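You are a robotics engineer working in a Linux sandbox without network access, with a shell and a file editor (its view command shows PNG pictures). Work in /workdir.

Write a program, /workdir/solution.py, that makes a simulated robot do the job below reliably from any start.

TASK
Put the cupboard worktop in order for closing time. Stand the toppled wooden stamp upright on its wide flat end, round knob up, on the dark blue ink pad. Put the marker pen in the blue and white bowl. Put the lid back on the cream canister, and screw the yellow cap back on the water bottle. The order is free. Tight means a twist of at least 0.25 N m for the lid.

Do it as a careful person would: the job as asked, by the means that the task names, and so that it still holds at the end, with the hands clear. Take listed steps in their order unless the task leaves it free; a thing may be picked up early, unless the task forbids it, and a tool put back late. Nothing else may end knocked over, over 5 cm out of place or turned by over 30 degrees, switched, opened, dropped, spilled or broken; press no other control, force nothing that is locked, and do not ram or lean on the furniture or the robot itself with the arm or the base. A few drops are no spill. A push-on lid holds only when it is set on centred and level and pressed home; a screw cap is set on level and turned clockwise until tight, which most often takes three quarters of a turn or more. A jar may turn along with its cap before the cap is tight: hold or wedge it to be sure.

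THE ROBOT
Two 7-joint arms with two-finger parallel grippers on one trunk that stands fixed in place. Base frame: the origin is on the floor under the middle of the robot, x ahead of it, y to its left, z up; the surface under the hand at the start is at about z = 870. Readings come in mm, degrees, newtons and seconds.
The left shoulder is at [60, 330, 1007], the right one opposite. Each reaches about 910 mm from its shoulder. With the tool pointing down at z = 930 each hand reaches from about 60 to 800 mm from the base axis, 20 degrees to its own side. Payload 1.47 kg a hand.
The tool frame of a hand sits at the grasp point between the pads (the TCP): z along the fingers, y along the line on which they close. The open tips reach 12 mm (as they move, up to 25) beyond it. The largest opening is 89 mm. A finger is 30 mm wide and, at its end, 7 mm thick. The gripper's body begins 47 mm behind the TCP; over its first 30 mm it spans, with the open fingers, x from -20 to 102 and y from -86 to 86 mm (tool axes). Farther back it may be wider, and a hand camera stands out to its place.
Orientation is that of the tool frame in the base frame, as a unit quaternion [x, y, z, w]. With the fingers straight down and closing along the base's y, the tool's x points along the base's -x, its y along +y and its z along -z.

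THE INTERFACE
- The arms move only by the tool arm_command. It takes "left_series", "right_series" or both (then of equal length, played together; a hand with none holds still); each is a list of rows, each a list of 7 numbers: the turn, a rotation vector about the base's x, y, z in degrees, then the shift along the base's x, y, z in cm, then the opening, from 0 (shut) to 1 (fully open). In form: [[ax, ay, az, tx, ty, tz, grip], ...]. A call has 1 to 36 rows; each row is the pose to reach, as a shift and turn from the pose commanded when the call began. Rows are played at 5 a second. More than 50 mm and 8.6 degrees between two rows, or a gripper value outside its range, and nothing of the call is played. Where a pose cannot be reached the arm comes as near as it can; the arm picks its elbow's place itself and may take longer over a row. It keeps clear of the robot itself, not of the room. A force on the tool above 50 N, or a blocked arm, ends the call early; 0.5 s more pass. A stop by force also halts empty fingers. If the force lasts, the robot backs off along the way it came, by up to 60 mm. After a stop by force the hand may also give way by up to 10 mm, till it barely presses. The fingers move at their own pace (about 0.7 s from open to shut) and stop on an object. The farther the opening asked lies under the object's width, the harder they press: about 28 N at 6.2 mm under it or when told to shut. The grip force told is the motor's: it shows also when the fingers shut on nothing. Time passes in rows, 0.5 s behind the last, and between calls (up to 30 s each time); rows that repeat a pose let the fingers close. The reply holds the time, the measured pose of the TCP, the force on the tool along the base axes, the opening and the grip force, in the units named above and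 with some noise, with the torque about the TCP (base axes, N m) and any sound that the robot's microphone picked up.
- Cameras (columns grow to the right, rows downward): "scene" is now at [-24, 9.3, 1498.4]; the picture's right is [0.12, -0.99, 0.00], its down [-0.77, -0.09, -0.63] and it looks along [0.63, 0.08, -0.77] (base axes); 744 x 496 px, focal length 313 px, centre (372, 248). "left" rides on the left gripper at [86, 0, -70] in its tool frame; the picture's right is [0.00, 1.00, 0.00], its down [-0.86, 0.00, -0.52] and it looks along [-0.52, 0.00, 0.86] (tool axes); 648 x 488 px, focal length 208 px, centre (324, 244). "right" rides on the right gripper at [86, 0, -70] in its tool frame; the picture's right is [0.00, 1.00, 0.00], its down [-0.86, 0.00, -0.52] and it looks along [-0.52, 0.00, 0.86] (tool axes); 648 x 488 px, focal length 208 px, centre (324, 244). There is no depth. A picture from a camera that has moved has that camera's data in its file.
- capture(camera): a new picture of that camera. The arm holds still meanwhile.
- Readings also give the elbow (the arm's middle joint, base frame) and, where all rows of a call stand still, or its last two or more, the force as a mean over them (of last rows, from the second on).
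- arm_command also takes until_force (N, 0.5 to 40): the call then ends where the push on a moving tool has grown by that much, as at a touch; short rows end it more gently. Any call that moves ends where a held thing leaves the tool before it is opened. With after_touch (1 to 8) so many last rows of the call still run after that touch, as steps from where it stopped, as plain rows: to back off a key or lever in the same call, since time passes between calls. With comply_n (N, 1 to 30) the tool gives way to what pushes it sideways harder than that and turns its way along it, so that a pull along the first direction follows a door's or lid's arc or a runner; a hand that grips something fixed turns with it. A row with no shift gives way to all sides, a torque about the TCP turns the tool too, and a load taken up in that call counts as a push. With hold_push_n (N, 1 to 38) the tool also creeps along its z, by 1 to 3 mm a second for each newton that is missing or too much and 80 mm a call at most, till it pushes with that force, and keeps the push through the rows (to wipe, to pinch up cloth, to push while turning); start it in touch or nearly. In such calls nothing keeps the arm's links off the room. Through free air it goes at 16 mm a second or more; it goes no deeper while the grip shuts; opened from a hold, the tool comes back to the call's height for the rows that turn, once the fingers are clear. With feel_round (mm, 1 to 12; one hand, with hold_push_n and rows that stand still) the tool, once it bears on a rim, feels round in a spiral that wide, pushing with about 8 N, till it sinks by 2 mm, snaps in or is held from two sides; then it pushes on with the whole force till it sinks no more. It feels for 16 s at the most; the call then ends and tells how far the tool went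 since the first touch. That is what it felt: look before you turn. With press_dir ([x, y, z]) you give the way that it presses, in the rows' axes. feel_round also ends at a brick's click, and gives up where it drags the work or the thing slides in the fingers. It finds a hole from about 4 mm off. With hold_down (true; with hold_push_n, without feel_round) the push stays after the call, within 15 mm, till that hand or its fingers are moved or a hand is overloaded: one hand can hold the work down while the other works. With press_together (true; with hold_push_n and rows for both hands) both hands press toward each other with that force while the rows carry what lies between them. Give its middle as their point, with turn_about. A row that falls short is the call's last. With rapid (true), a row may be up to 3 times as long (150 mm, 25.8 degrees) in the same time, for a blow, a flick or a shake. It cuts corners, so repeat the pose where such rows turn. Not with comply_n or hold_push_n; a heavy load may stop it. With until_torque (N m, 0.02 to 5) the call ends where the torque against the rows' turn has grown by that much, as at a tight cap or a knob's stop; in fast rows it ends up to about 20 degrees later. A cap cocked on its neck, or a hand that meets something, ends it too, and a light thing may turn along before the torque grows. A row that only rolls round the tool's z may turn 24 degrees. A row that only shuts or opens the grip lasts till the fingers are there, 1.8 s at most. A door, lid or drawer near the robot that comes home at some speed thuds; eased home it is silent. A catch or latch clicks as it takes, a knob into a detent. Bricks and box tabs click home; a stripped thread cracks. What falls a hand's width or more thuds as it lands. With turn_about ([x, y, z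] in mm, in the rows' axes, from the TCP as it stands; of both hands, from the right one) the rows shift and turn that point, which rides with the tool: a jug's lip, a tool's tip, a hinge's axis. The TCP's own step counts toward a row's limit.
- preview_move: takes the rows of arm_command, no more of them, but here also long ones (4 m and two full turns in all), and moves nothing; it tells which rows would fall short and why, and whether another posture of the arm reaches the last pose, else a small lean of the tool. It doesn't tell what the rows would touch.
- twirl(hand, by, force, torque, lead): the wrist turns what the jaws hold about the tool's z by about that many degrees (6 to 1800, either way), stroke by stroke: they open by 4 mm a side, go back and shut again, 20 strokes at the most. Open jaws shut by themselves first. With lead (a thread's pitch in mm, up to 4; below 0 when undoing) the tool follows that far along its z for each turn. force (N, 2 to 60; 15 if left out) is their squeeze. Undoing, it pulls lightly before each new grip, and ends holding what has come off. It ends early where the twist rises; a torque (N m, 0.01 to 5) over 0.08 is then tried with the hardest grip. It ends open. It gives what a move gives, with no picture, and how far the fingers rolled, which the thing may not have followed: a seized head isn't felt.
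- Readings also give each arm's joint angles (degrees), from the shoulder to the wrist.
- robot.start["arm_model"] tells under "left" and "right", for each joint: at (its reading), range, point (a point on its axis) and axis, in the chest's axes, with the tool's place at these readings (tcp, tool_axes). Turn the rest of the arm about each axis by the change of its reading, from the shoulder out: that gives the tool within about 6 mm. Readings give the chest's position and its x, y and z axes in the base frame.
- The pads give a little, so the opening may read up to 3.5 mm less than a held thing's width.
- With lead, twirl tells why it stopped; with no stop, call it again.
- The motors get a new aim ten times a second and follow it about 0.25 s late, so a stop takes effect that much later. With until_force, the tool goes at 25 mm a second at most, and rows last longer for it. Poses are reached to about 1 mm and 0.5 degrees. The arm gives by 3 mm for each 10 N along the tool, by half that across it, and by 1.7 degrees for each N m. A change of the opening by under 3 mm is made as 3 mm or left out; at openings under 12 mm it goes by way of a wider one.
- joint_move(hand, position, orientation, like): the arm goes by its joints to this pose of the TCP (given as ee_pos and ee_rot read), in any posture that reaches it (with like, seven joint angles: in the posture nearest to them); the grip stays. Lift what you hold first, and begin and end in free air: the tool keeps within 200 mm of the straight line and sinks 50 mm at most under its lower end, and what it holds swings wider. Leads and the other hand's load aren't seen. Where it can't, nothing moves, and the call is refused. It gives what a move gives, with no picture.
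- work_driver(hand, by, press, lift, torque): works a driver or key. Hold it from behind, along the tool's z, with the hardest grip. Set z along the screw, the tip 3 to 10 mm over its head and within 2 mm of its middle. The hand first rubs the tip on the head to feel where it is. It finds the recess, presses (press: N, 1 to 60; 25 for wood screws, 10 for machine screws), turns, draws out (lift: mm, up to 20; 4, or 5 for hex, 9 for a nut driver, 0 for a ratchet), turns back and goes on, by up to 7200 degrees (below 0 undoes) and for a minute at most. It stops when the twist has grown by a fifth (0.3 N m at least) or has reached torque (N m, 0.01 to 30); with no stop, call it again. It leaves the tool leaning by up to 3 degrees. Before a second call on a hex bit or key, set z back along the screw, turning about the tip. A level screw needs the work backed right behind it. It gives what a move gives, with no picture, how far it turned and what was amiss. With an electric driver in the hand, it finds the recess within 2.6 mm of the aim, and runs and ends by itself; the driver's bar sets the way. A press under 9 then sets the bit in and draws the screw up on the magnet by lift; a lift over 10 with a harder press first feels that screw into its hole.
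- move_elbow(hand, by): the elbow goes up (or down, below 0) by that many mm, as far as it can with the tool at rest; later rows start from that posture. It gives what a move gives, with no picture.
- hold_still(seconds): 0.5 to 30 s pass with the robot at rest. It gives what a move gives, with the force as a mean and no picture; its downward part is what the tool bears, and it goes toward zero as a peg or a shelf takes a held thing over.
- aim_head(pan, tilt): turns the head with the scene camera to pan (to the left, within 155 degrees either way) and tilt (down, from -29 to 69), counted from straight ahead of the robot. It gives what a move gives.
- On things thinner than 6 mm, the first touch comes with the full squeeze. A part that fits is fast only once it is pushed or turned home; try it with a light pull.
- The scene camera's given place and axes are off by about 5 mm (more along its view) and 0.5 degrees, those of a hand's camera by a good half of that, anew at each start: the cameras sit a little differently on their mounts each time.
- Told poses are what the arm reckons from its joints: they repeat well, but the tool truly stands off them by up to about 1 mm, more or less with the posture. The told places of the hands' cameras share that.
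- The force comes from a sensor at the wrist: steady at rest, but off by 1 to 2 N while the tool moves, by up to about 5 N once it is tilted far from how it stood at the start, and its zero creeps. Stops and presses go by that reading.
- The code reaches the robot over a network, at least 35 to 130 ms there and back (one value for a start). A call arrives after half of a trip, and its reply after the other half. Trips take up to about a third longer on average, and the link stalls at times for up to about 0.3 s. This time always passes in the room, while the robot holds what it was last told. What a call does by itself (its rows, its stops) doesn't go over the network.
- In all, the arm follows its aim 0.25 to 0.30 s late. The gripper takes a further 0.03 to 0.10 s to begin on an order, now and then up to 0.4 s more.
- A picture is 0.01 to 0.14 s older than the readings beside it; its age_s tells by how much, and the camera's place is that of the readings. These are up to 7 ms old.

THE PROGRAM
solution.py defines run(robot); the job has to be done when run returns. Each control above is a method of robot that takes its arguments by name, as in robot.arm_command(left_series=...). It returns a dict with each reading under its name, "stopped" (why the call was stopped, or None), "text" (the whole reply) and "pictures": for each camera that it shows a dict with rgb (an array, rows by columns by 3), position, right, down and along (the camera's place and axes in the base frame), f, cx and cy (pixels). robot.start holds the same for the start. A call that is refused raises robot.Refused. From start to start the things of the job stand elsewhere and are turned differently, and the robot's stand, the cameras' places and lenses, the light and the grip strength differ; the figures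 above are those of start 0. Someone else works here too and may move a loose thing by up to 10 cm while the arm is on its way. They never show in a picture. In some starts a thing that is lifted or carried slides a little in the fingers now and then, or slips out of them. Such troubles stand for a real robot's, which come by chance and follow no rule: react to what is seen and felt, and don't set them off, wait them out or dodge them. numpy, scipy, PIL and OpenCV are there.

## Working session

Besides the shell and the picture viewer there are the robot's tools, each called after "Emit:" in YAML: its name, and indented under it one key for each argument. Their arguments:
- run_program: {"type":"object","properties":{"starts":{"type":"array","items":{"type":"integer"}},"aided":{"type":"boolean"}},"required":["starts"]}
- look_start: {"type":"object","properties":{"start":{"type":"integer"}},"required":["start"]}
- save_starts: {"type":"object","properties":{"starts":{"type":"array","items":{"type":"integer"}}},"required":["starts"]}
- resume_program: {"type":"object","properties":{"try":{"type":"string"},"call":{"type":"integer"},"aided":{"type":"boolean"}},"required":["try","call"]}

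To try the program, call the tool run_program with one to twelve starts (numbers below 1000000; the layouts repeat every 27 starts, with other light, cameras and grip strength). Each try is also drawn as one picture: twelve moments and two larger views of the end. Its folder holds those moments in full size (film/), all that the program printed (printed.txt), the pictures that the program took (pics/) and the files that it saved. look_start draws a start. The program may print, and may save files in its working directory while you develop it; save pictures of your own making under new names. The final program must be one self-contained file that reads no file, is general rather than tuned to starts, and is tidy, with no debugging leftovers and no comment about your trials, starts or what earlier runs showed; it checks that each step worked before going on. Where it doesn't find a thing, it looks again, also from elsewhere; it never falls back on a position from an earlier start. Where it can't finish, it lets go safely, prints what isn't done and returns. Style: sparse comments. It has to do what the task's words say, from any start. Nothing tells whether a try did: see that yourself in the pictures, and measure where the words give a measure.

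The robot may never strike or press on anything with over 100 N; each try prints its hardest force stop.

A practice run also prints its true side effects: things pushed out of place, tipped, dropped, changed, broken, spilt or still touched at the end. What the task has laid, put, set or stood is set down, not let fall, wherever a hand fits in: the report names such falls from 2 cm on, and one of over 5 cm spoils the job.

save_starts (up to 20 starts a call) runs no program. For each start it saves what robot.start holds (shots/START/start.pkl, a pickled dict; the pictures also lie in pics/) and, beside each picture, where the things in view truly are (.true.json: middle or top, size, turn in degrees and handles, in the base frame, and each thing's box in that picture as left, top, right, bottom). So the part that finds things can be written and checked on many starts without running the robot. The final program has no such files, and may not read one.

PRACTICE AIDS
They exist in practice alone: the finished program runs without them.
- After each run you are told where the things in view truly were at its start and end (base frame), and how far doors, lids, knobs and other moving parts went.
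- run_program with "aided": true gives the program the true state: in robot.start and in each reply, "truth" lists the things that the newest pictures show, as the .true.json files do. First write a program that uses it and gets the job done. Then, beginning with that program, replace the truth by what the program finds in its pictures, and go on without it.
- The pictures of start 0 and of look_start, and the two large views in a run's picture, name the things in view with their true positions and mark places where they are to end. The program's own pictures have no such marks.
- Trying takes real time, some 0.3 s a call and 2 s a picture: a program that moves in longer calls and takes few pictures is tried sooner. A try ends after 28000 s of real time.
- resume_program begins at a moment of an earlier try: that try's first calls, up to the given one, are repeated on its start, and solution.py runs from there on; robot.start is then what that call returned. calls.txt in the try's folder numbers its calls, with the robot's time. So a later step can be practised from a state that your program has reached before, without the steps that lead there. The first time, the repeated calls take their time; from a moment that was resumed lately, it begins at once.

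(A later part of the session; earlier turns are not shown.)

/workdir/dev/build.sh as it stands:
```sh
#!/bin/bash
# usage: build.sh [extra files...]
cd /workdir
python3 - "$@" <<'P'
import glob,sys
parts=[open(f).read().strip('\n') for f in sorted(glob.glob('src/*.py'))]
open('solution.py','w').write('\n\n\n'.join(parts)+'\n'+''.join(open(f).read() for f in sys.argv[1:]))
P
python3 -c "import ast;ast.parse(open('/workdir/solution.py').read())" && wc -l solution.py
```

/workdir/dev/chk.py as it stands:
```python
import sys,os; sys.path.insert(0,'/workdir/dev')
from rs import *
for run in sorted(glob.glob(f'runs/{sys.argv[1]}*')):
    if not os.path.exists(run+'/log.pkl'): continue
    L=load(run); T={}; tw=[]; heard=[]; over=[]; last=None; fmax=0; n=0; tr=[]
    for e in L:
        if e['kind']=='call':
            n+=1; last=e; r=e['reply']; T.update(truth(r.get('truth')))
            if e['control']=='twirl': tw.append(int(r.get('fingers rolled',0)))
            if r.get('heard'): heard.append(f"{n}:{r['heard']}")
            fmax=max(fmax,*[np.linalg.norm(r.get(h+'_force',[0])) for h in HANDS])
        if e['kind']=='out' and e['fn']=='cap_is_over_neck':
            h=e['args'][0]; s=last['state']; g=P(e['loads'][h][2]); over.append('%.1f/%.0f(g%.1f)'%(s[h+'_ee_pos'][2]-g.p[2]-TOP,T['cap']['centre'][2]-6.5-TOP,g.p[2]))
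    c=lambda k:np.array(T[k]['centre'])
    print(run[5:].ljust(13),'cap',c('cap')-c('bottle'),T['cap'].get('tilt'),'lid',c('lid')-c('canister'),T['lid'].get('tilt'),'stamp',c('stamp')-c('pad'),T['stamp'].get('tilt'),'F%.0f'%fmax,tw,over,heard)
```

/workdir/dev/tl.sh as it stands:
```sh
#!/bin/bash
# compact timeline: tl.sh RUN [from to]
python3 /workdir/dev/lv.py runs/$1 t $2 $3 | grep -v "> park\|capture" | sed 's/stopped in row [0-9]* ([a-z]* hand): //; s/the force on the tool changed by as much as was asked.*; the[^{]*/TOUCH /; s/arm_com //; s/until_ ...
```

Emit:
run_program:
  starts: [64,65,66,67,68,69,70,71,72,73,74,75]
  aided: true

```text
start 64: the program ran to its end; ended at 321 s after 169 calls; force stops 0; side effects: none; picture: runs/034_start64/film.png
truly, at the start (base frame, mm): rubber stamp middle [319.0, 215.0, 886.0], turned 100.0 degrees; ink pad middle [303.0, -7.0, 876.0], turned -93.0 degrees; water bottle middle [498.0, 7.0, 976.0], turned -40.0 degrees; canister middle [333.0, -329.0, 937.0], turned -159.0 degrees; marker pen middle [452.0, -98.0, 879.0], turned 34.0 degrees; cereal bowl middle [672.0, -125.0, 904.0], turned 83.0 degrees; spray bottle trigger middle [670.0, 107.0, 1095.0], turned to -0.0 degrees (shut 0.0, open 20.0); roll of bin bags middle [444.0, 230.0, 896.0], turned 90.0 degrees; lid middle [350.0, -100.0, 876.0], turned 90.0 degrees; spray bottle middle [670.0, 71.0, 1005.0], turned -90.0 degrees; sev crumb middle [294.0, 270.0, 872.0], turned 149.0 degrees; sev crumb middle [269.0, 268.0, 872.0], turned 180.0 degrees; sev crumb middle [270.0, 293.0, 872.0], turned -114.0 degrees; sev crumb middle [266.0, 317.0, 872.0], turned 147.0 degrees; lid middle [570.0, -300.0, 892.0], turned 90.0 degrees
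truly, at the end (base frame, mm): rubber stamp middle [303.0, -6.0, 922.0], turned 47.0 degrees; ink pad middle [303.0, -7.0, 876.0], turned -93.0 degrees; water bottle middle [498.0, 6.0, 976.0], turned -37.0 degrees; canister middle [333.0, -329.0, 937.0], turned -159.0 degrees; marker pen middle [682.0, -105.0, 919.0], turned 61.0 degrees; cereal bowl middle [672.0, -125.0, 904.0], turned 83.0 degrees; lid middle [333.0, -329.0, 1013.0], turned 90.0 degrees; microfibre cloth middle [399.0, 521.0, 873.0], its own corners [[573.0, 361.0, 873.0], [558.0, 684.0, 873.0], [235.0, 675.0, 874.0], [250.0, 352.0, 873.0]], 100% lying open; roll of bin bags middle [444.0, 230.0, 896.0], turned 90.0 degrees; spray bottle trigger middle [670.0, 107.0, 1095.0], turned to -0.0 degrees (shut 0.0, open 20.0)
truly, parts that move: spray bottle trigger turns from 0 (shut) to 20 (open) degrees: -0 at the start, -0 to -0 on the way, -0 at the end; right store cupboard door turns from 0 (shut) to 108 (open) degrees: 0 at the start, 0 to 0 on the way, 0 at the end

start 65: the program ran to its end; ended at 343 s after 180 calls; force stops 0; side effects: none; picture: runs/034_start65/film.png
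truly, at the start (base frame, mm): rubber stamp middle [398.0, 257.0, 886.0], turned 142.0 degrees; ink pad middle [395.0, 185.0, 876.0], turned -159.0 degrees; water bottle middle [511.0, -27.0, 976.0], turned 25.0 degrees; canister middle [477.0, -393.0, 937.0], turned -82.0 degrees; marker pen middle [350.0, -159.0, 879.0], turned -65.0 degrees; cereal bowl middle [735.0, -190.0, 904.0], turned -87.0 degrees; spray bottle trigger middle [670.0, 190.0, 1095.0], turned to -0.0 degrees (shut 0.0, open 20.0); spray bottle middle [670.0, 154.0, 1005.0], turned -90.0 degrees; lid middle [350.0, -17.0, 876.0], turned 90.0 degrees; roll of bin bags middle [494.0, 230.0, 896.0], turned 90.0 degrees; sev crumb middle [346.0, 244.0, 872.0], turned 157.0 degrees; sev crumb middle [314.0, 244.0, 872.0], turned 168.0 degrees; sev crumb middle [344.0, 270.0, 872.0], turned 149.0 degrees; sev crumb middle [320.0, 267.0, 872.0], turned 180.0 degrees; sev crumb middle [349.0, 291.0, 872.0], turned -117.0 degrees; sev crumb middle [320.0, 293.0, 872.0], turned -114.0 degrees
truly, at the end (base frame, mm): rubber stamp middle [394.0, 186.0, 922.0], turned -159.0 degrees; ink pad middle [395.0, 185.0, 876.0], turned -159.0 degrees; water bottle middle [511.0, -27.0, 976.0], turned 25.0 degrees; canister middle [477.0, -393.0, 937.0], turned -82.0 degrees; marker pen middle [745.0, -169.0, 919.0], turned -121.0 degrees; cereal bowl middle [735.0, -190.0, 904.0], turned -87.0 degrees; lid middle [477.0, -393.0, 1013.0], turned 75.0 degrees; spray bottle trigger middle [670.0, 190.0, 1095.0], turned to -0.0 degrees (shut 0.0, open 20.0); microfibre cloth middle [449.0, 521.0, 873.0], its own corners [[623.0, 360.0, 873.0], [608.0, 684.0, 873.0], [285.0, 675.0, 874.0], [300.0, 352.0,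 873.0]], 100% lying open; roll of bin bags middle [494.0, 230.0, 896.0], turned 90.0 degrees; lid middle [511.0, -27.0, 1080.0], turned -159.0 degrees
truly, parts that move: spray bottle trigger turns from 0 (shut) to 20 (open) degrees: -0 at the start, -0 to -0 on the way, -0 at the end; right store cupboard door turns from 0 (shut) to 108 (open) degrees: 0 at the start, 0 to 0 on the way, 0 at the end
Trouble: the pen is not where it was.

start 66: the program ran to its end; ended at 440 s after 213 calls; force stops 0; side effects: none; picture: runs/034_start66/film.png
truly, at the start (base frame, mm): rubber stamp middle [419.0, 315.0, 886.0], turned 100.0 degrees; ink pad middle [511.0, 150.0, 876.0], turned -167.0 degrees; water bottle middle [635.0, 263.0, 976.0], turned -113.0 degrees; canister middle [382.0, -114.0, 937.0], turned 111.0 degrees; marker pen middle [405.0, -7.0, 879.0], turned -168.0 degrees; cereal bowl middle [752.0, 64.0, 904.0], turned 69.0 degrees; lid middle [400.0, 77.0, 876.0], turned 90.0 degrees; lid middle [620.0, -123.0, 892.0], turned 90.0 degrees
truly, at the end (base frame, mm): rubber stamp middle [511.0, 150.0, 922.0], turned 22.0 degrees; ink pad middle [511.0, 150.0, 876.0], turned -167.0 degrees; water bottle middle [635.0, 264.0, 976.0], turned -112.0 degrees; canister middle [383.0, -113.0, 937.0], turned 111.0 degrees; marker pen middle [754.0, 41.0, 919.0], turned 90.0 degrees; cereal bowl middle [752.0, 64.0, 904.0], turned 69.0 degrees; lid middle [635.0, 264.0, 1080.0], turned -133.0 degrees; spray bottle trigger middle [720.0, 284.0, 1095.0], turned to -0.0 degrees (shut 0.0, open 20.0); sev crumb middle [370.0, 393.0, 872.0], turned -114.0 degrees; sev crumb middle [393.0, 370.0, 872.0], turned 149.0 degrees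; lid middle [383.0, -113.0, 1013.0], turned 105.0 degrees; roll of bin bags middle [544.0, 330.0, 896.0], turned 90.0 degrees
truly, parts that move: spray bottle trigger turns from 0 (shut) to 20 (open) degrees: -0 at the start, -0 to -0 on the way, -0 at the end; right store cupboard door turns from 0 (shut) to 108 (open) degrees: 0 at the start, 0 to 0 on the way, 0 at the end
Trouble: the stamp slipped out of the fingers.
Trouble: the stamp slipped out of the fingers.

start 67: the program ran to its end; ended at 345 s after 168 calls; force stops 0; side effects: none; picture: runs/034_start67/film.png
truly, at the start (base frame, mm): rubber stamp middle [419.0, 215.0, 886.0], turned 100.0 degrees; ink pad middle [410.0, 81.0, 876.0], turned 91.0 degrees; water bottle middle [578.0, -11.0, 976.0], turned -115.0 degrees; canister middle [447.0, -387.0, 937.0], turned 88.0 degrees; marker pen middle [452.0, -168.0, 879.0], turned 93.0 degrees; cereal bowl middle [726.0, -62.0, 904.0], turned 9.0 degrees; lid middle [400.0, -14.0, 876.0], turned 90.0 degrees; roll of bin bags middle [544.0, 230.0, 896.0], turned 90.0 degrees
truly, at the end (base frame, mm): rubber stamp middle [411.0, 81.0, 922.0], turned 1.0 degrees; ink pad middle [410.0, 81.0, 876.0], turned 91.0 degrees; water bottle middle [578.0, -10.0, 976.0], turned -114.0 degrees; canister middle [447.0, -387.0, 937.0], turned 88.0 degrees; marker pen middle [736.0, -42.0, 919.0], turned -121.0 degrees; cereal bowl middle [726.0, -62.0, 904.0], turned 8.0 degrees; lid middle [448.0, -387.0, 1014.0], turned 75.0 degrees; spray bottle trigger middle [720.0, 192.0, 1095.0], turned to -0.0 degrees (shut 0.0, open 20.0); microfibre cloth middle [499.0, 521.0, 873.0], its own corners [[673.0, 360.0, 873.0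], [658.0, 684.0, 873.0], [335.0, 675.0, 874.0], [350.0, 352.0, 873.0]], 100% lying open; roll of bin bags middle [544.0, 230.0, 896.0], turned 90.0 degrees
truly, parts that move: spray bottle trigger turns from 0 (shut) to 20 (open) degrees: -0 at the start, -0 to -0 on the way, -0 at the end; right store cupboard door turns from 0 (shut) to 108 (open) degrees: 0 at the start, 0 to 0 on the way, 0 at the end

start 68: the program ran to its end; ended at 317 s after 156 calls; force stops 0; side effects: none; picture: runs/034_start68/film.png
truly, at the start (base frame, mm): rubber stamp middle [369.0, 265.0, 886.0], turned 100.0 degrees; ink pad middle [362.0, 188.0, 876.0], turned -77.0 degrees; water bottle middle [443.0, 31.0, 976.0], turned -56.0 degrees; canister middle [299.0, -108.0, 937.0], turned 163.0 degrees; marker pen middle [538.0, 15.0, 879.0], turned -111.0 degrees; cereal bowl middle [697.0, 17.0, 904.0], turned -168.0 degrees; spray bottle trigger middle [670.0, 249.0, 1095.0], turned to -0.0 degrees (shut 0.0, open 20.0); roll of bin bags middle [494.0, 280.0, 896.0], turned 90.0 degrees; sev crumb middle [320.0, 317.0, 872.0], turned 180.0 degrees; sev crumb middle [344.0, 320.0, 872.0], turned 149.0 degrees; lid middle [350.0, 43.0, 876.0], turned 90.0 degrees; lid middle [570.0, -157.0, 892.0], turned 90.0 degrees; spray bottle middle [670.0, 213.0, 1005.0], turned -90.0 degrees
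truly, at the end (base frame, mm): rubber stamp middle [362.0, 191.0, 922.0], turned -177.0 degrees; ink pad middle [362.0, 188.0, 876.0], turned -77.0 degrees; water bottle middle [442.0, 31.0, 976.0], turned -55.0 degrees; canister middle [299.0, -108.0, 937.0], turned 163.0 degrees; marker pen middle [699.0, -5.0, 919.0], turned 92.0 degrees; cereal bowl middle [697.0, 17.0, 904.0], turned -168.0 degrees; spray bottle trigger middle [670.0, 249.0, 1095.0], turned to -0.0 degrees (shut 0.0, open 20.0); roll of bin bags middle [494.0, 280.0, 896.0], turned 90.0 degrees; lid middle [300.0, -108.0, 1014.0], turned 105.0 degrees; microfibre cloth middle [449.0, 571.0, 873.0], its own corners [[623.0, 410.0, 873.0], [608.0, 734.0, 873.0], [285.0, 725.0, 874.0], [300.0, 402.0, 873.0]], 100% lying open; lid middle [442.0, 31.0, 1080.0], turned -52.0 degrees; spray bottle middle [670.0, 213.0, 1005.0], turned -90.0 degrees
truly, parts that move: spray bottle trigger turns from 0 (shut) to 20 (open) degrees: -0 at the start, -0 to -0 on the way, -0 at the end; right store cupboard door turns from 0 (shut) to 108 (open) degrees: 0 at the start, 0 to 0 on the way, 0 at the end

start 69: the program ran to its end; ended at 370 s after 186 calls; force stops 0; side effects: none; picture: runs/034_start69/film.png
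truly, at the start (base frame, mm): rubber stamp middle [369.0, 315.0, 886.0], turned 100.0 degrees; ink pad middle [312.0, -1.0, 876.0], turned 82.0 degrees; water bottle middle [422.0, 143.0, 976.0], turned 80.0 degrees; canister middle [441.0, -248.0, 937.0], turned -49.0 degrees; marker pen middle [299.0, -169.0, 879.0], turned 118.0 degrees; cereal bowl middle [747.0, -10.0, 904.0], turned 122.0 degrees; lid middle [383.0, 0.0, 876.0], turned 90.0 degrees; spray bottle trigger middle [703.0, 207.0, 1095.0], turned to -0.0 degrees (shut 0.0, open 20.0); roll of bin bags middle [494.0, 330.0, 896.0], turned 90.0 degrees; spray bottle middle [703.0, 171.0, 1005.0], turned -90.0 degrees
truly, at the end (base frame, mm): rubber stamp middle [312.0, 0.0, 922.0], turned 82.0 degrees; ink pad middle [312.0, -1.0, 876.0], turned 82.0 degrees; water bottle middle [422.0, 143.0, 976.0], turned 80.0 degrees; canister middle [441.0, -248.0, 937.0], turned -49.0 degrees; marker pen middle [756.0, 11.0, 918.0], turned -119.0 degrees; cereal bowl middle [747.0, -10.0, 904.0], turned 122.0 degrees; lid middle [441.0, -248.0, 1013.0], turned 90.0 degrees; lid middle [422.0, 143.0, 1080.0], turned -66.0 degrees; roll of bin bags middle [494.0, 330.0, 896.0], turned 90.0 degrees; spray bottle trigger middle [703.0, 207.0, 1095.0], turned to -0.0 degrees (shut 0.0, open 20.0); sev crumb middle [343.0, 370.0, 872.0], turned 149.0 degrees; sev crumb middle [320.0, 393.0, 872.0], turned -114.0 degrees; sev crumb middle [316.0, 417.0, 872.0], turned 147.0 degrees; sev crumb middle [319.0, 368.0, 872.0], turned 180.0 degrees; microfibre cloth middle [449.0, 621.0, 873.0], its own corners [[623.0, 461.0, 873.0], [608.0, 784.0, 873.0], [285.0, 775.0, 874.0], [300.0, 452.0, 873.0]], 100% lying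 open
truly, parts that move: spray bottle trigger turns from 0 (shut) to 20 (open) degrees: -0 at the start, -0 to -0 on the way, -0 at the end; right store cupboard door turns from 0 (shut) to 108 (open) degrees: 0 at the start, 0 to 0 on the way, 0 at the end
Trouble: the fingers did not get round the pen.

start 70: the program ran to its end; ended at 298 s after 158 calls; force stops 0; side effects: none; picture: runs/034_start70/film.png
truly, at the start (base frame, mm): rubber stamp middle [360.0, 277.0, 886.0], turned 102.0 degrees; ink pad middle [373.0, 204.0, 876.0], turned -46.0 degrees; water bottle middle [368.0, -99.0, 976.0], turned 132.0 degrees; canister middle [330.0, -330.0, 937.0], turned 33.0 degrees; marker pen middle [435.0, 40.0, 879.0], turned -94.0 degrees; cereal bowl middle [661.0, 14.0, 904.0], turned -46.0 degrees; lid middle [350.0, 22.0, 876.0], turned 90.0 degrees; spray bottle trigger middle [670.0, 228.0, 1095.0], turned to -0.0 degrees (shut 0.0, open 20.0); roll of bin bags middle [494.0, 280.0, 896.0], turned 90.0 degrees; lid middle [570.0, -178.0, 892.0], turned 90.0 degrees; spray bottle middle [670.0, 192.0, 1005.0], turned -90.0 degrees; sev crumb middle [314.0, 294.0, 872.0], turned 168.0 degrees; sev crumb middle [343.0, 320.0, 872.0], turned 149.0 degrees; sev crumb middle [319.0, 318.0, 872.0], turned 180.0 degrees; sev crumb middle [320.0, 343.0, 872.0], turned -114.0 degrees; sev crumb middle [316.0, 367.0, 872.0], turned 147.0 degrees
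truly, at the end (base frame, mm): rubber stamp middle [373.0, 206.0, 922.0], turned -166.0 degrees; ink pad middle [373.0, 204.0, 876.0], turned -46.0 degrees; water bottle middle [369.0, -99.0, 976.0], turned 125.0 degrees; canister middle [331.0, -330.0, 937.0], turned 33.0 degrees; marker pen middle [675.0, 31.0, 919.0], turned -135.0 degrees; cereal bowl middle [661.0, 14.0, 904.0], turned -46.0 degrees; lid middle [331.0, -330.0, 1014.0], turned 75.0 degrees; spray bottle trigger middle [670.0, 228.0, 1095.0], turned to -0.0 degrees (shut 0.0, open 20.0); lid middle [369.0, -99.0, 1080.0], turned 151.0 degrees; roll of bin bags middle [494.0, 280.0, 896.0], turned 90.0 degrees; microfibre cloth middle [449.0, 571.0, 873.0], its own corners [[623.0, 411.0, 873.0], [608.0, 734.0, 873.0], [285.0, 725.0, 874.0], [300.0, 402.0, 873.0]], 100% lying open
truly, parts that move: spray bottle trigger turns from 0 (shut) to 20 (open) degrees: -0 at the start, -0 to -0 on the way, -0 at the end; right store cupboard door turns from 0 (shut) to 108 (open) degrees: 0 at the start, 0 to 0 on the way, 0 at the end

start 71: the program ran to its end; ended at 330 s after 159 calls; force stops 0; side effects: none; picture: runs/034_start71/film.png
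truly, at the start (base frame, mm): rubber stamp middle [369.0, 265.0, 886.0], turned 100.0 degrees; ink pad middle [550.0, 82.0, 876.0], turned -28.0 degrees; water bottle middle [411.0, 49.0, 976.0], turned 150.0 degrees; canister middle [388.0, -318.0, 937.0], turned -122.0 degrees; marker pen middle [531.0, -102.0, 879.0], turned 5.0 degrees; cereal bowl middle [732.0, -134.0, 904.0], turned -58.0 degrees; spray bottle trigger middle [670.0, 77.0, 1095.0], turned to -0.0 degrees (shut 0.0, open 20.0); roll of bin bags middle [494.0, 280.0, 896.0], turned 90.0 degrees; spray bottle middle [670.0, 41.0, 1005.0], turned -90.0 degrees; lid middle [350.0, -130.0, 876.0], turned 90.0 degrees; sev crumb middle [344.0, 320.0, 872.0], turned 149.0 degrees; sev crumb middle [320.0, 317.0, 872.0], turned 180.0 degrees; sev crumb middle [320.0, 343.0, 872.0], turned -114.0 degrees; sev crumb middle [316.0, 367.0, 872.0], turned 147.0 degrees; lid middle [570.0, -330.0, 892.0], turned 90.0 degrees
truly, at the end (base frame, mm): rubber stamp middle [550.0, 83.0, 922.0], turned -8.0 degrees; ink pad middle [550.0, 82.0, 876.0], turned -28.0 degrees; water bottle middle [411.0, 49.0, 976.0], turned 150.0 degrees; canister middle [388.0, -318.0, 937.0], turned -122.0 degrees; marker pen middle [743.0, -116.0, 919.0], turned 60.0 degrees; cereal bowl middle [732.0, -134.0, 904.0], turned -58.0 degrees; lid middle [388.0, -318.0, 1013.0], turned 90.0 degrees; roll of bin bags middle [494.0, 280.0, 896.0], turned 90.0 degrees; lid middle [411.0, 49.0, 1080.0], turned 171.0 degrees; microfibre cloth middle [449.0, 571.0, 873.0], its own corners [[623.0, 410.0, 873.0], [608.0, 734.0, 873.0], [285.0, 725.0, 874.0], [300.0, 402.0, 873.0]], 100% lying open
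truly, parts that move: spray bottle trigger turns from 0 (shut) to 20 (open) degrees: -0 at the start, -0 to -0 on the way, -0 at the end; right store cupboard door turns from 0 (shut) to 108 (open) degrees: 0 at the start, 0 to 0 on the way, 0 at the end

start 72: the program ran to its end; ended at 323 s after 158 calls; force stops 0; side effects: none; picture: runs/034_start72/film.png
truly, at the start (base frame, mm): rubber stamp middle [369.0, 265.0, 886.0], turned 100.0 degrees; ink pad middle [390.0, 148.0, 876.0], turned 100.0 degrees; water bottle middle [480.0, -26.0, 976.0], turned 159.0 degrees; canister middle [413.0, -316.0, 937.0], turned -160.0 degrees; marker pen middle [298.0, -117.0, 879.0], turned -52.0 degrees; cereal bowl middle [725.0, -70.0, 904.0], turned -4.0 degrees; spray bottle trigger middle [670.0, 207.0, 1095.0], turned to -0.0 degrees (shut 0.0, open 20.0); lid middle [350.0, 0.0, 876.0], turned 90.0 degrees; roll of bin bags middle [494.0, 280.0, 896.0], turned 90.0 degrees; spray bottle middle [670.0, 171.0, 1005.0], turned -90.0 degrees; sev crumb middle [344.0, 320.0, 872.0], turned 149.0 degrees; lid middle [570.0, -200.0, 892.0], turned 90.0 degrees
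truly, at the end (base frame, mm): rubber stamp middle [391.0, 150.0, 922.0], turned -20.0 degrees; ink pad middle [390.0, 148.0, 876.0], turned 100.0 degrees; water bottle middle [480.0, -26.0, 976.0], turned 159.0 degrees; canister middle [413.0, -315.0, 937.0], turned -160.0 degrees; marker pen middle [738.0, -52.0, 919.0], turned 60.0 degrees; cereal bowl middle [725.0, -70.0, 904.0], turned -4.0 degrees; lid middle [413.0, -315.0, 1013.0], turned 76.0 degrees; spray bottle trigger middle [670.0, 207.0, 1095.0], turned to -0.0 degrees (shut 0.0, open 20.0); roll of bin bags middle [494.0, 280.0, 896.0], turned 90.0 degrees; microfibre cloth middle [449.0, 571.0, 873.0], its own corners [[623.0, 410.0, 873.0], [608.0, 734.0, 873.0], [285.0, 725.0, 874.0], [300.0, 402.0, 873.0]], 100% lying open; lid middle [480.0, -26.0, 1080.0], turned -145.0 degrees
truly, parts that move: spray bottle trigger turns from 0 (shut) to 20 (open) degrees: -0 at the start, -0 to -0 on the way, -0 at the end; right store cupboard door turns from 0 (shut) to 108 (open) degrees: 0 at the start, 0 to 0 on the way, 0 at the end

start 73: the program ran to its end; ended at 304 s after 158 calls; force stops 0; side effects: none; picture: runs/034_start73/film.png
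truly, at the start (base frame, mm): rubber stamp middle [319.0, 265.0, 886.0], turned 100.0 degrees; ink pad middle [560.0, 180.0, 876.0], turned -60.0 degrees; water bottle middle [401.0, 120.0, 976.0], turned -96.0 degrees; canister middle [282.0, -247.0, 937.0], turned 117.0 degrees; marker pen middle [469.0, -231.0, 879.0], turned -168.0 degrees; cereal bowl middle [564.0, -39.0, 904.0], turned -65.0 degrees; spray bottle trigger middle [714.0, 157.0, 1095.0], turned to -0.0 degrees (shut 0.0, open 20.0); lid middle [394.0, -50.0, 876.0], turned 90.0 degrees; roll of bin bags middle [444.0, 280.0, 896.0], turned 90.0 degrees; spray bottle middle [714.0, 121.0, 1005.0], turned -90.0 degrees; sev crumb middle [294.0, 320.0, 872.0], turned 149.0 degrees; sev crumb middle [270.0, 317.0, 872.0], turned 180.0 degrees; sev crumb middle [299.0, 341.0, 872.0], turned -117.0 degrees; lid middle [614.0, -250.0, 892.0], turned 90.0 degrees; sev crumb middle [270.0, 343.0, 872.0], turned -114.0 degrees
truly, at the end (base frame, mm): rubber stamp middle [560.0, 180.0, 922.0], turned 159.0 degrees; ink pad middle [560.0, 180.0, 876.0], turned -61.0 degrees; water bottle middle [400.0, 120.0, 976.0], turned -96.0 degrees; canister middle [282.0, -247.0, 937.0], turned 117.0 degrees; marker pen middle [583.0, -26.0, 919.0], turned -150.0 degrees; cereal bowl middle [564.0, -39.0, 904.0], turned -65.0 degrees; lid middle [282.0, -247.0, 1013.0], turned 105.0 degrees; lid middle [400.0, 120.0, 1080.0], turned -161.0 degrees; roll of bin bags middle [444.0, 280.0, 896.0], turned 90.0 degrees; microfibre cloth middle [399.0, 571.0, 873.0], its own corners [[573.0, 410.0, 873.0], [558.0, 734.0, 873.0], [235.0, 725.0, 874.0], [250.0, 402.0, 873.0]], 100% lying open; spray bottle trigger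 middle [714.0, 157.0, 1095.0], turned to -0.0 degrees (shut 0.0, open 20.0)
truly, parts that move: spray bottle trigger turns from 0 (shut) to 20 (open) degrees: -0 at the start, -0 to -0 on the way, -0 at the end; right store cupboard door turns from 0 (shut) to 108 (open) degrees: 0 at the start, 0 to 0 on the way, 0 at the end

start 74: the program ran to its end; ended at 314 s after 159 calls; force stops 0; side effects: none; picture: runs/034_start74/film.png
truly, at the start (base frame, mm): rubber stamp middle [419.0, 315.0, 886.0], turned 100.0 degrees; ink pad middle [352.0, 197.0, 876.0], turned -45.0 degrees; water bottle middle [461.0, 36.0, 976.0], turned 128.0 degrees; canister middle [413.0, -200.0, 937.0], turned -90.0 degrees; marker pen middle [323.0, -192.0, 879.0], turned 78.0 degrees; cereal bowl middle [804.0, -52.0, 904.0], turned 131.0 degrees; lid middle [353.0, 0.0, 876.0], turned 90.0 degrees; spray bottle trigger middle [673.0, 207.0, 1095.0], turned to -0.0 degrees (shut 0.0, open 20.0)
truly, at the end (base frame, mm): rubber stamp middle [353.0, 199.0, 922.0], turned -26.0 degrees; ink pad middle [352.0, 197.0, 876.0], turned -45.0 degrees; water bottle middle [461.0, 36.0, 976.0], turned 125.0 degrees; canister middle [414.0, -199.0, 937.0], turned -90.0 degrees; marker pen middle [815.0, -33.0, 919.0], turned 60.0 degrees; cereal bowl middle [804.0, -52.0, 904.0], turned 131.0 degrees; lid middle [414.0, -199.0, 1012.0], turned 90.0 degrees; spray bottle trigger middle [673.0, 207.0, 1095.0], turned to -0.0 degrees (shut 0.0, open 20.0); sev crumb middle [370.0, 393.0, 872.0], turned -114.0 degrees; roll of bin bags middle [544.0, 330.0, 896.0], turned 90.0 degrees; lid middle [461.0, 36.0, 1080.0], turned -55.0 degrees
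truly, parts that move: spray bottle trigger turns from 0 (shut) to 20 (open) degrees: -0 at the start, -0 to -0 on the way, -0 at the end; right store cupboard door turns from 0 (shut) to 108 (open) degrees: 0 at the start, 0 to 0 on the way, 0 at the end

start 75: the program ran to its end; ended at 370 s after 185 calls; force stops 0; side effects: none; picture: runs/034_start75/film.png
truly, at the start (base frame, mm): rubber stamp middle [369.0, 315.0, 886.0], turned 100.0 degrees; ink pad middle [286.0, 231.0, 876.0], turned 106.0 degrees; water bottle middle [408.0, 165.0, 976.0], turned 63.0 degrees; canister middle [320.0, -251.0, 937.0], turned -176.0 degrees; marker pen middle [373.0, -75.0, 879.0], turned -97.0 degrees; cereal bowl middle [708.0, -59.0, 904.0], turned 139.0 degrees; spray bottle trigger middle [632.0, 207.0, 1095.0], turned to -0.0 degrees (shut 0.0, open 20.0); spray bottle middle [632.0, 171.0, 1005.0], turned -90.0 degrees; lid middle [312.0, 0.0, 876.0], turned 90.0 degrees; lid middle [532.0, -200.0, 892.0], turned 90.0 degrees; roll of bin bags middle [494.0, 330.0, 896.0], turned 90.0 degrees; sev crumb middle [343.0, 370.0, 872.0], turned 149.0 degrees; sev crumb middle [319.0, 368.0, 872.0], turned 180.0 degrees
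truly, at the end (base frame, mm): rubber stamp middle [287.0, 232.0, 922.0], turned 136.0 degrees; ink pad middle [286.0, 231.0, 876.0], turned 106.0 degrees; water bottle middle [408.0, 165.0, 976.0], turned 64.0 degrees; canister middle [321.0, -251.0, 937.0], turned -176.0 degrees; marker pen middle [721.0, -39.0, 919.0], turned 59.0 degrees; cereal bowl middle [708.0, -59.0, 904.0], turned 139.0 degrees; lid middle [408.0, 165.0, 1080.0], turned 127.0 degrees; lid middle [320.0, -251.0, 1013.0], turned 105.0 degrees; spray bottle trigger middle [632.0, 207.0, 1095.0], turned to -0.0 degrees (shut 0.0, open 20.0); roll of bin bags middle [494.0, 330.0, 896.0], turned 90.0 degrees; sev crumb middle [343.0, 370.0, 872.0], turned 149.0 degrees; sev crumb middle [320.0, 393.0, 872.0], turned -114.0 degrees; sev crumb middle [316.0, 417.0, 872.0], turned 147.0 degrees; microfibre cloth middle [449.0, 621.0, 873.0], its own corners [[623.0, 461.0, 873.0], [608.0, 784.0, 873.0], [285.0, 775.0, 874.0], [300.0, 452.0, 873.0]], 100% lying open; spray bottle middle [632.0, 171.0, 1005.0], turned -90.0 degrees
truly, parts that move: spray bottle trigger turns from 0 (shut) to 20 (open) degrees: -0 at the start, -0 to -0 on the way, -0 at the end; right store cupboard door turns from 0 (shut) to 108 (open) degrees: 0 at the start, 0 to 0 on the way, 0 at the end
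Trouble: the fingers did not get round the stamp.
```

```bash
cd /workdir && python3 dev/chk.py 034 2>&1 | sed 's/\. / /g; s/\.\]/]/g; s/  */ /g' | cut -c1-200; cat dev/sl.py; dev/tl.sh 034_start66 | grep -B9 "TROUBLE approach\|TROUBLE take" | cut -c1-140; dev/tl.sh 033_start60 | grep -B9 -m1 "TROUBLE" | cut -c1-140;  dev/tl.sh 034_start65 | grep -B6 -A1 -m1 "TROUBLE" | cut -c1-140
```

```text
034_start64 cap [ 0 0 104] 0 lid [ 0 0 76] 0 stamp [ 0 1 46] 0 F23 [243] ['213.1/212(g26.7)', '207.0/206(g26.7)'] ['91:snap']
034_start65 cap [ 0 0 104] 0 lid [ 0 0 76] 0 stamp [-1 1 46] 0 F23 [245] ['206.2/206(g27.1)'] ['86:snap']
034_start66 cap [ 0 0 104] 0 lid [ 0 0 76] 0 stamp [ 0 0 46] 0 F22 [258] ['205.9/206(g28.0)'] ['78:snap', '158:thud']
034_start67 cap [ 0 0 104] 0 lid [ 1 0 77] 0 stamp [ 1 0 46] 0 F23 [243] ['205.8/206(g27.8)'] ['84:snap']
034_start68 cap [ 0 0 104] 0 lid [ 1 0 77] 0 stamp [ 0 3 46] 0 F22 [243] ['206.4/206(g25.7)'] ['79:snap']
034_start69 cap [ 0 0 104] 0 lid [ 0 0 76] 0 stamp [ 0 1 46] 0 F24 [262] ['206.0/206(g27.0)'] ['82:snap']
034_start70 cap [ 0 0 104] 0 lid [ 0 0 77] 0 stamp [ 0 2 46] 0 F24 [248] ['206.3/206(g27.1)'] ['85:snap']
034_start71 cap [ 0 0 104] 0 lid [ 0 0 76] 0 stamp [ 0 1 46] 0 F24 [241] ['206.4/206(g27.7)'] ['83:snap']
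034_start72 cap [ 0 0 104] 0 lid [ 0 0 76] 0 stamp [ 1 2 46] 0 F23 [262] ['206.0/206(g27.8)'] ['77:snap']
034_start73 cap [ 0 0 104] 0 lid [ 0 0 76] 0 stamp [ 0 0 46] 0 F24 [254] ['206.3/206(g27.2)'] ['83:snap']
034_start74 cap [ 0 0 104] 0 lid [ 0 0 75] 0 stamp [ 1 2 46] 0 F22 [244] ['207.6/206(g26.2)'] ['81:snap']
034_start75 cap [ 0 0 104] 0 lid [-1 0 76] 0 stamp [ 1 1 46] 0 F24 [250] ['205.8/206(g28.0)'] ['77:snap']
from rs import *
import os
for run in sorted(glob.glob('/workdir/runs/0[12]*_start*')):
    if not os.path.exists(run+'/log.pkl'): continue
    try: L=pickle.load(open(run+'/log.pkl','rb'))
    except Exception: continue
    n=0; cur={}
    def flush(h):
        if h in cur and len(cur[h][1])>1:
            a=np.array([x[1] for x in cur[h][1]]); d=a-a[0]
            print(run[14:],cur[h][0],'max %.1f'%np.abs(d).max(),*([f'{x[0]}:{np.round(y).astype(int).tolist()}' for x,y in zip(cur[h][1],d)] if np.abs(d).max()>2 else []))
        cur.pop(h,None)
    for e in L:
        if e['kind']!='call': continue
        n+=1; T=truth(e['reply'].get('truth')); s=e['state']
        for h in HANDS:
            l=e.get('loads',{}).get(h)
            if not l or l[1]=='bottle': flush(h); continue
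            if e['pics'] and l[1] in T:
                tool=Pose(np.array(s[h+'_ee_pos']),Rotation.from_quat(s[h+'_ee_rot']).as_matrix()); t=T[l[1]]
                c=tool.inverse()(np.array(t['centre'],float))
                hd=tool.inverse()(np.array(t['handles'][0],float)) if t.get('handles') else np.zeros(3)
                cur.setdefault(h,(l[1],[]))[1].append((n,np.r_[c,hd]))
    for h in HANDS: flush(h)
120 t 258.3 [cpu 9] joint_m r [342.9 191.2 1214.3] F[-0.1 0.1 -0.7] op88.9   
121 t 259.3 r [343.0 191.4 1214.9] F[-0.1 0.1 -0.3] op76.8   
124 t 262.6 r [409.6 313.9 972.9] F[-0.1 -0.1 0.0] op76.8   
      located stamp [418.7 314.7 886. ] err [-0.3 -0.3  0. ]
   > close_on right stamp 62
126 t 263.7 r [410.7 312.7 972.9] F[-0.3 0.2 0.0] op76.8   
127 t 268.1 r [433.6 316.7 909.4] F[0.2 0.3 -0.1] op76.8 uf=4  
128 t 269.8 r [433.4 316.8 909.7] F[0.1 0.4 -0.2] op61.9   
129 t 271.3 r [433.2 316.7 944.2] F[-0.2 0.2 -0.5] op0.0  the held thing left the tool; the commanded pose is now the 
      TROUBLE take the stamp slipped out of the fingers
--
   > close_on right stamp 62
152 t 322.3 r [399.4 308.1 962.0] F[-0.2 0.2 -0.1] op76.8   
153 t 326.6 r [436.2 314.2 905.0] F[-0.2 0.2 -0.1] op76.8 uf=4  
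154 t 328.3 r [436.3 314.1 905.2] F[-0.2 0.2 0.0] op61.9   
155 t 329.9 r [436.3 314.1 940.5] F[0.1 0.4 -0.3] op61.9   
      load [-11.4   0.1  30.8] [-93.1  93.3 -50. ] stamp [423.8 312.1 921.3] err [-1.2 -0.9  0.3] lean 89.4 89
   > approach right pad
157 t 331.8 r [426.1 297.6 1009.5] F[-0.3 0.9 -0.2] op61.9   
158 t 333.4 r [449.3 256.1 1010.4] F[0.2 0.3 -0.2] op0.0  the held thing left the tool; the commanded pose is now the {'heard': 'thud'}
      TROUBLE approach the stamp slipped out of the fingers
   > close_on left stamp 31
126 t 274.5 l [338.6 259.9 967.1] F[0.1 -0.1 -0.1] op47.6   
127 t 278.9 l [349.2 261.5 899.4] F[-0.2 0.0 0.0] op47.6 uf=4  
128 t 280.3 l [349.2 261.4 900.3] F[-0.2 0.0 0.2] op31.2   
129 t 281.9 l [349.0 261.7 935.8] F[0.0 0.2 -0.6] op31.2   
      load [-55.    0.1  25.2] [-77.1  76.9 -63.9] stamp [368.2 265.2 921. ] err [-0.8  0.2 -0. ] lean 89.4 89
   > approach left pad
131 t 284.0 l [349.2 261.5 1041.3] F[-0.1 0.0 -0.5] op31.2   
132 t 286.2 l [401.4 169.7 1041.7] F[-0.3 0.1 0.0] op0.0  the held thing left the tool; the commanded pose is now the  
      TROUBLE approach the stamp slipped out of the fingers
 91 t 191.2 r [419.6 -420.0 1270.2] F[-0.1 0.2 0.0] op88.7   
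   > put_pen_away
   > take pen
   > approach right pen
 95 t 200.3 [cpu 7] r [350.6 -158.4 1269.5] F[-0.2 0.2 0.0] op35.5   
 98 t 203.9 r [350.6 -158.7 964.3] F[0.0 0.1 -0.1] op35.5   
      TROUBLE locate the pen is not where it was
      located pen [ 350.9 -158.7  879. ] err [  8.9 -66.7   0. ]
```

```bash
cd /workdir && dev/build.sh && python3 dev/unused.py; wc -l solution.py; ls; ls runs | tail -5; grep -n "print(" solution.py
```

```text
1816 solution.py
local support row
local support row
def __call__
def __matmul__
def __init__
def __init__
def __init__
def __init__
name row 342
name row 352
long []
['print(f"The {name} is laid out in a clear place first.")', 'print(f"Trouble: {trouble}.")', 'print(f"Not done: the {name} is not {wanted}.")']
1816 solution.py
dev
pics
runs
shots
solution.py
src
start0
034_start71
034_start72
034_start73
034_start74
034_start75
1758:            print(f"The {name} is laid out in a clear place first.")
1788:            print(f"Trouble: {trouble}.")
1816:            print(f"Not done: the {name} is not {wanted}.")
```

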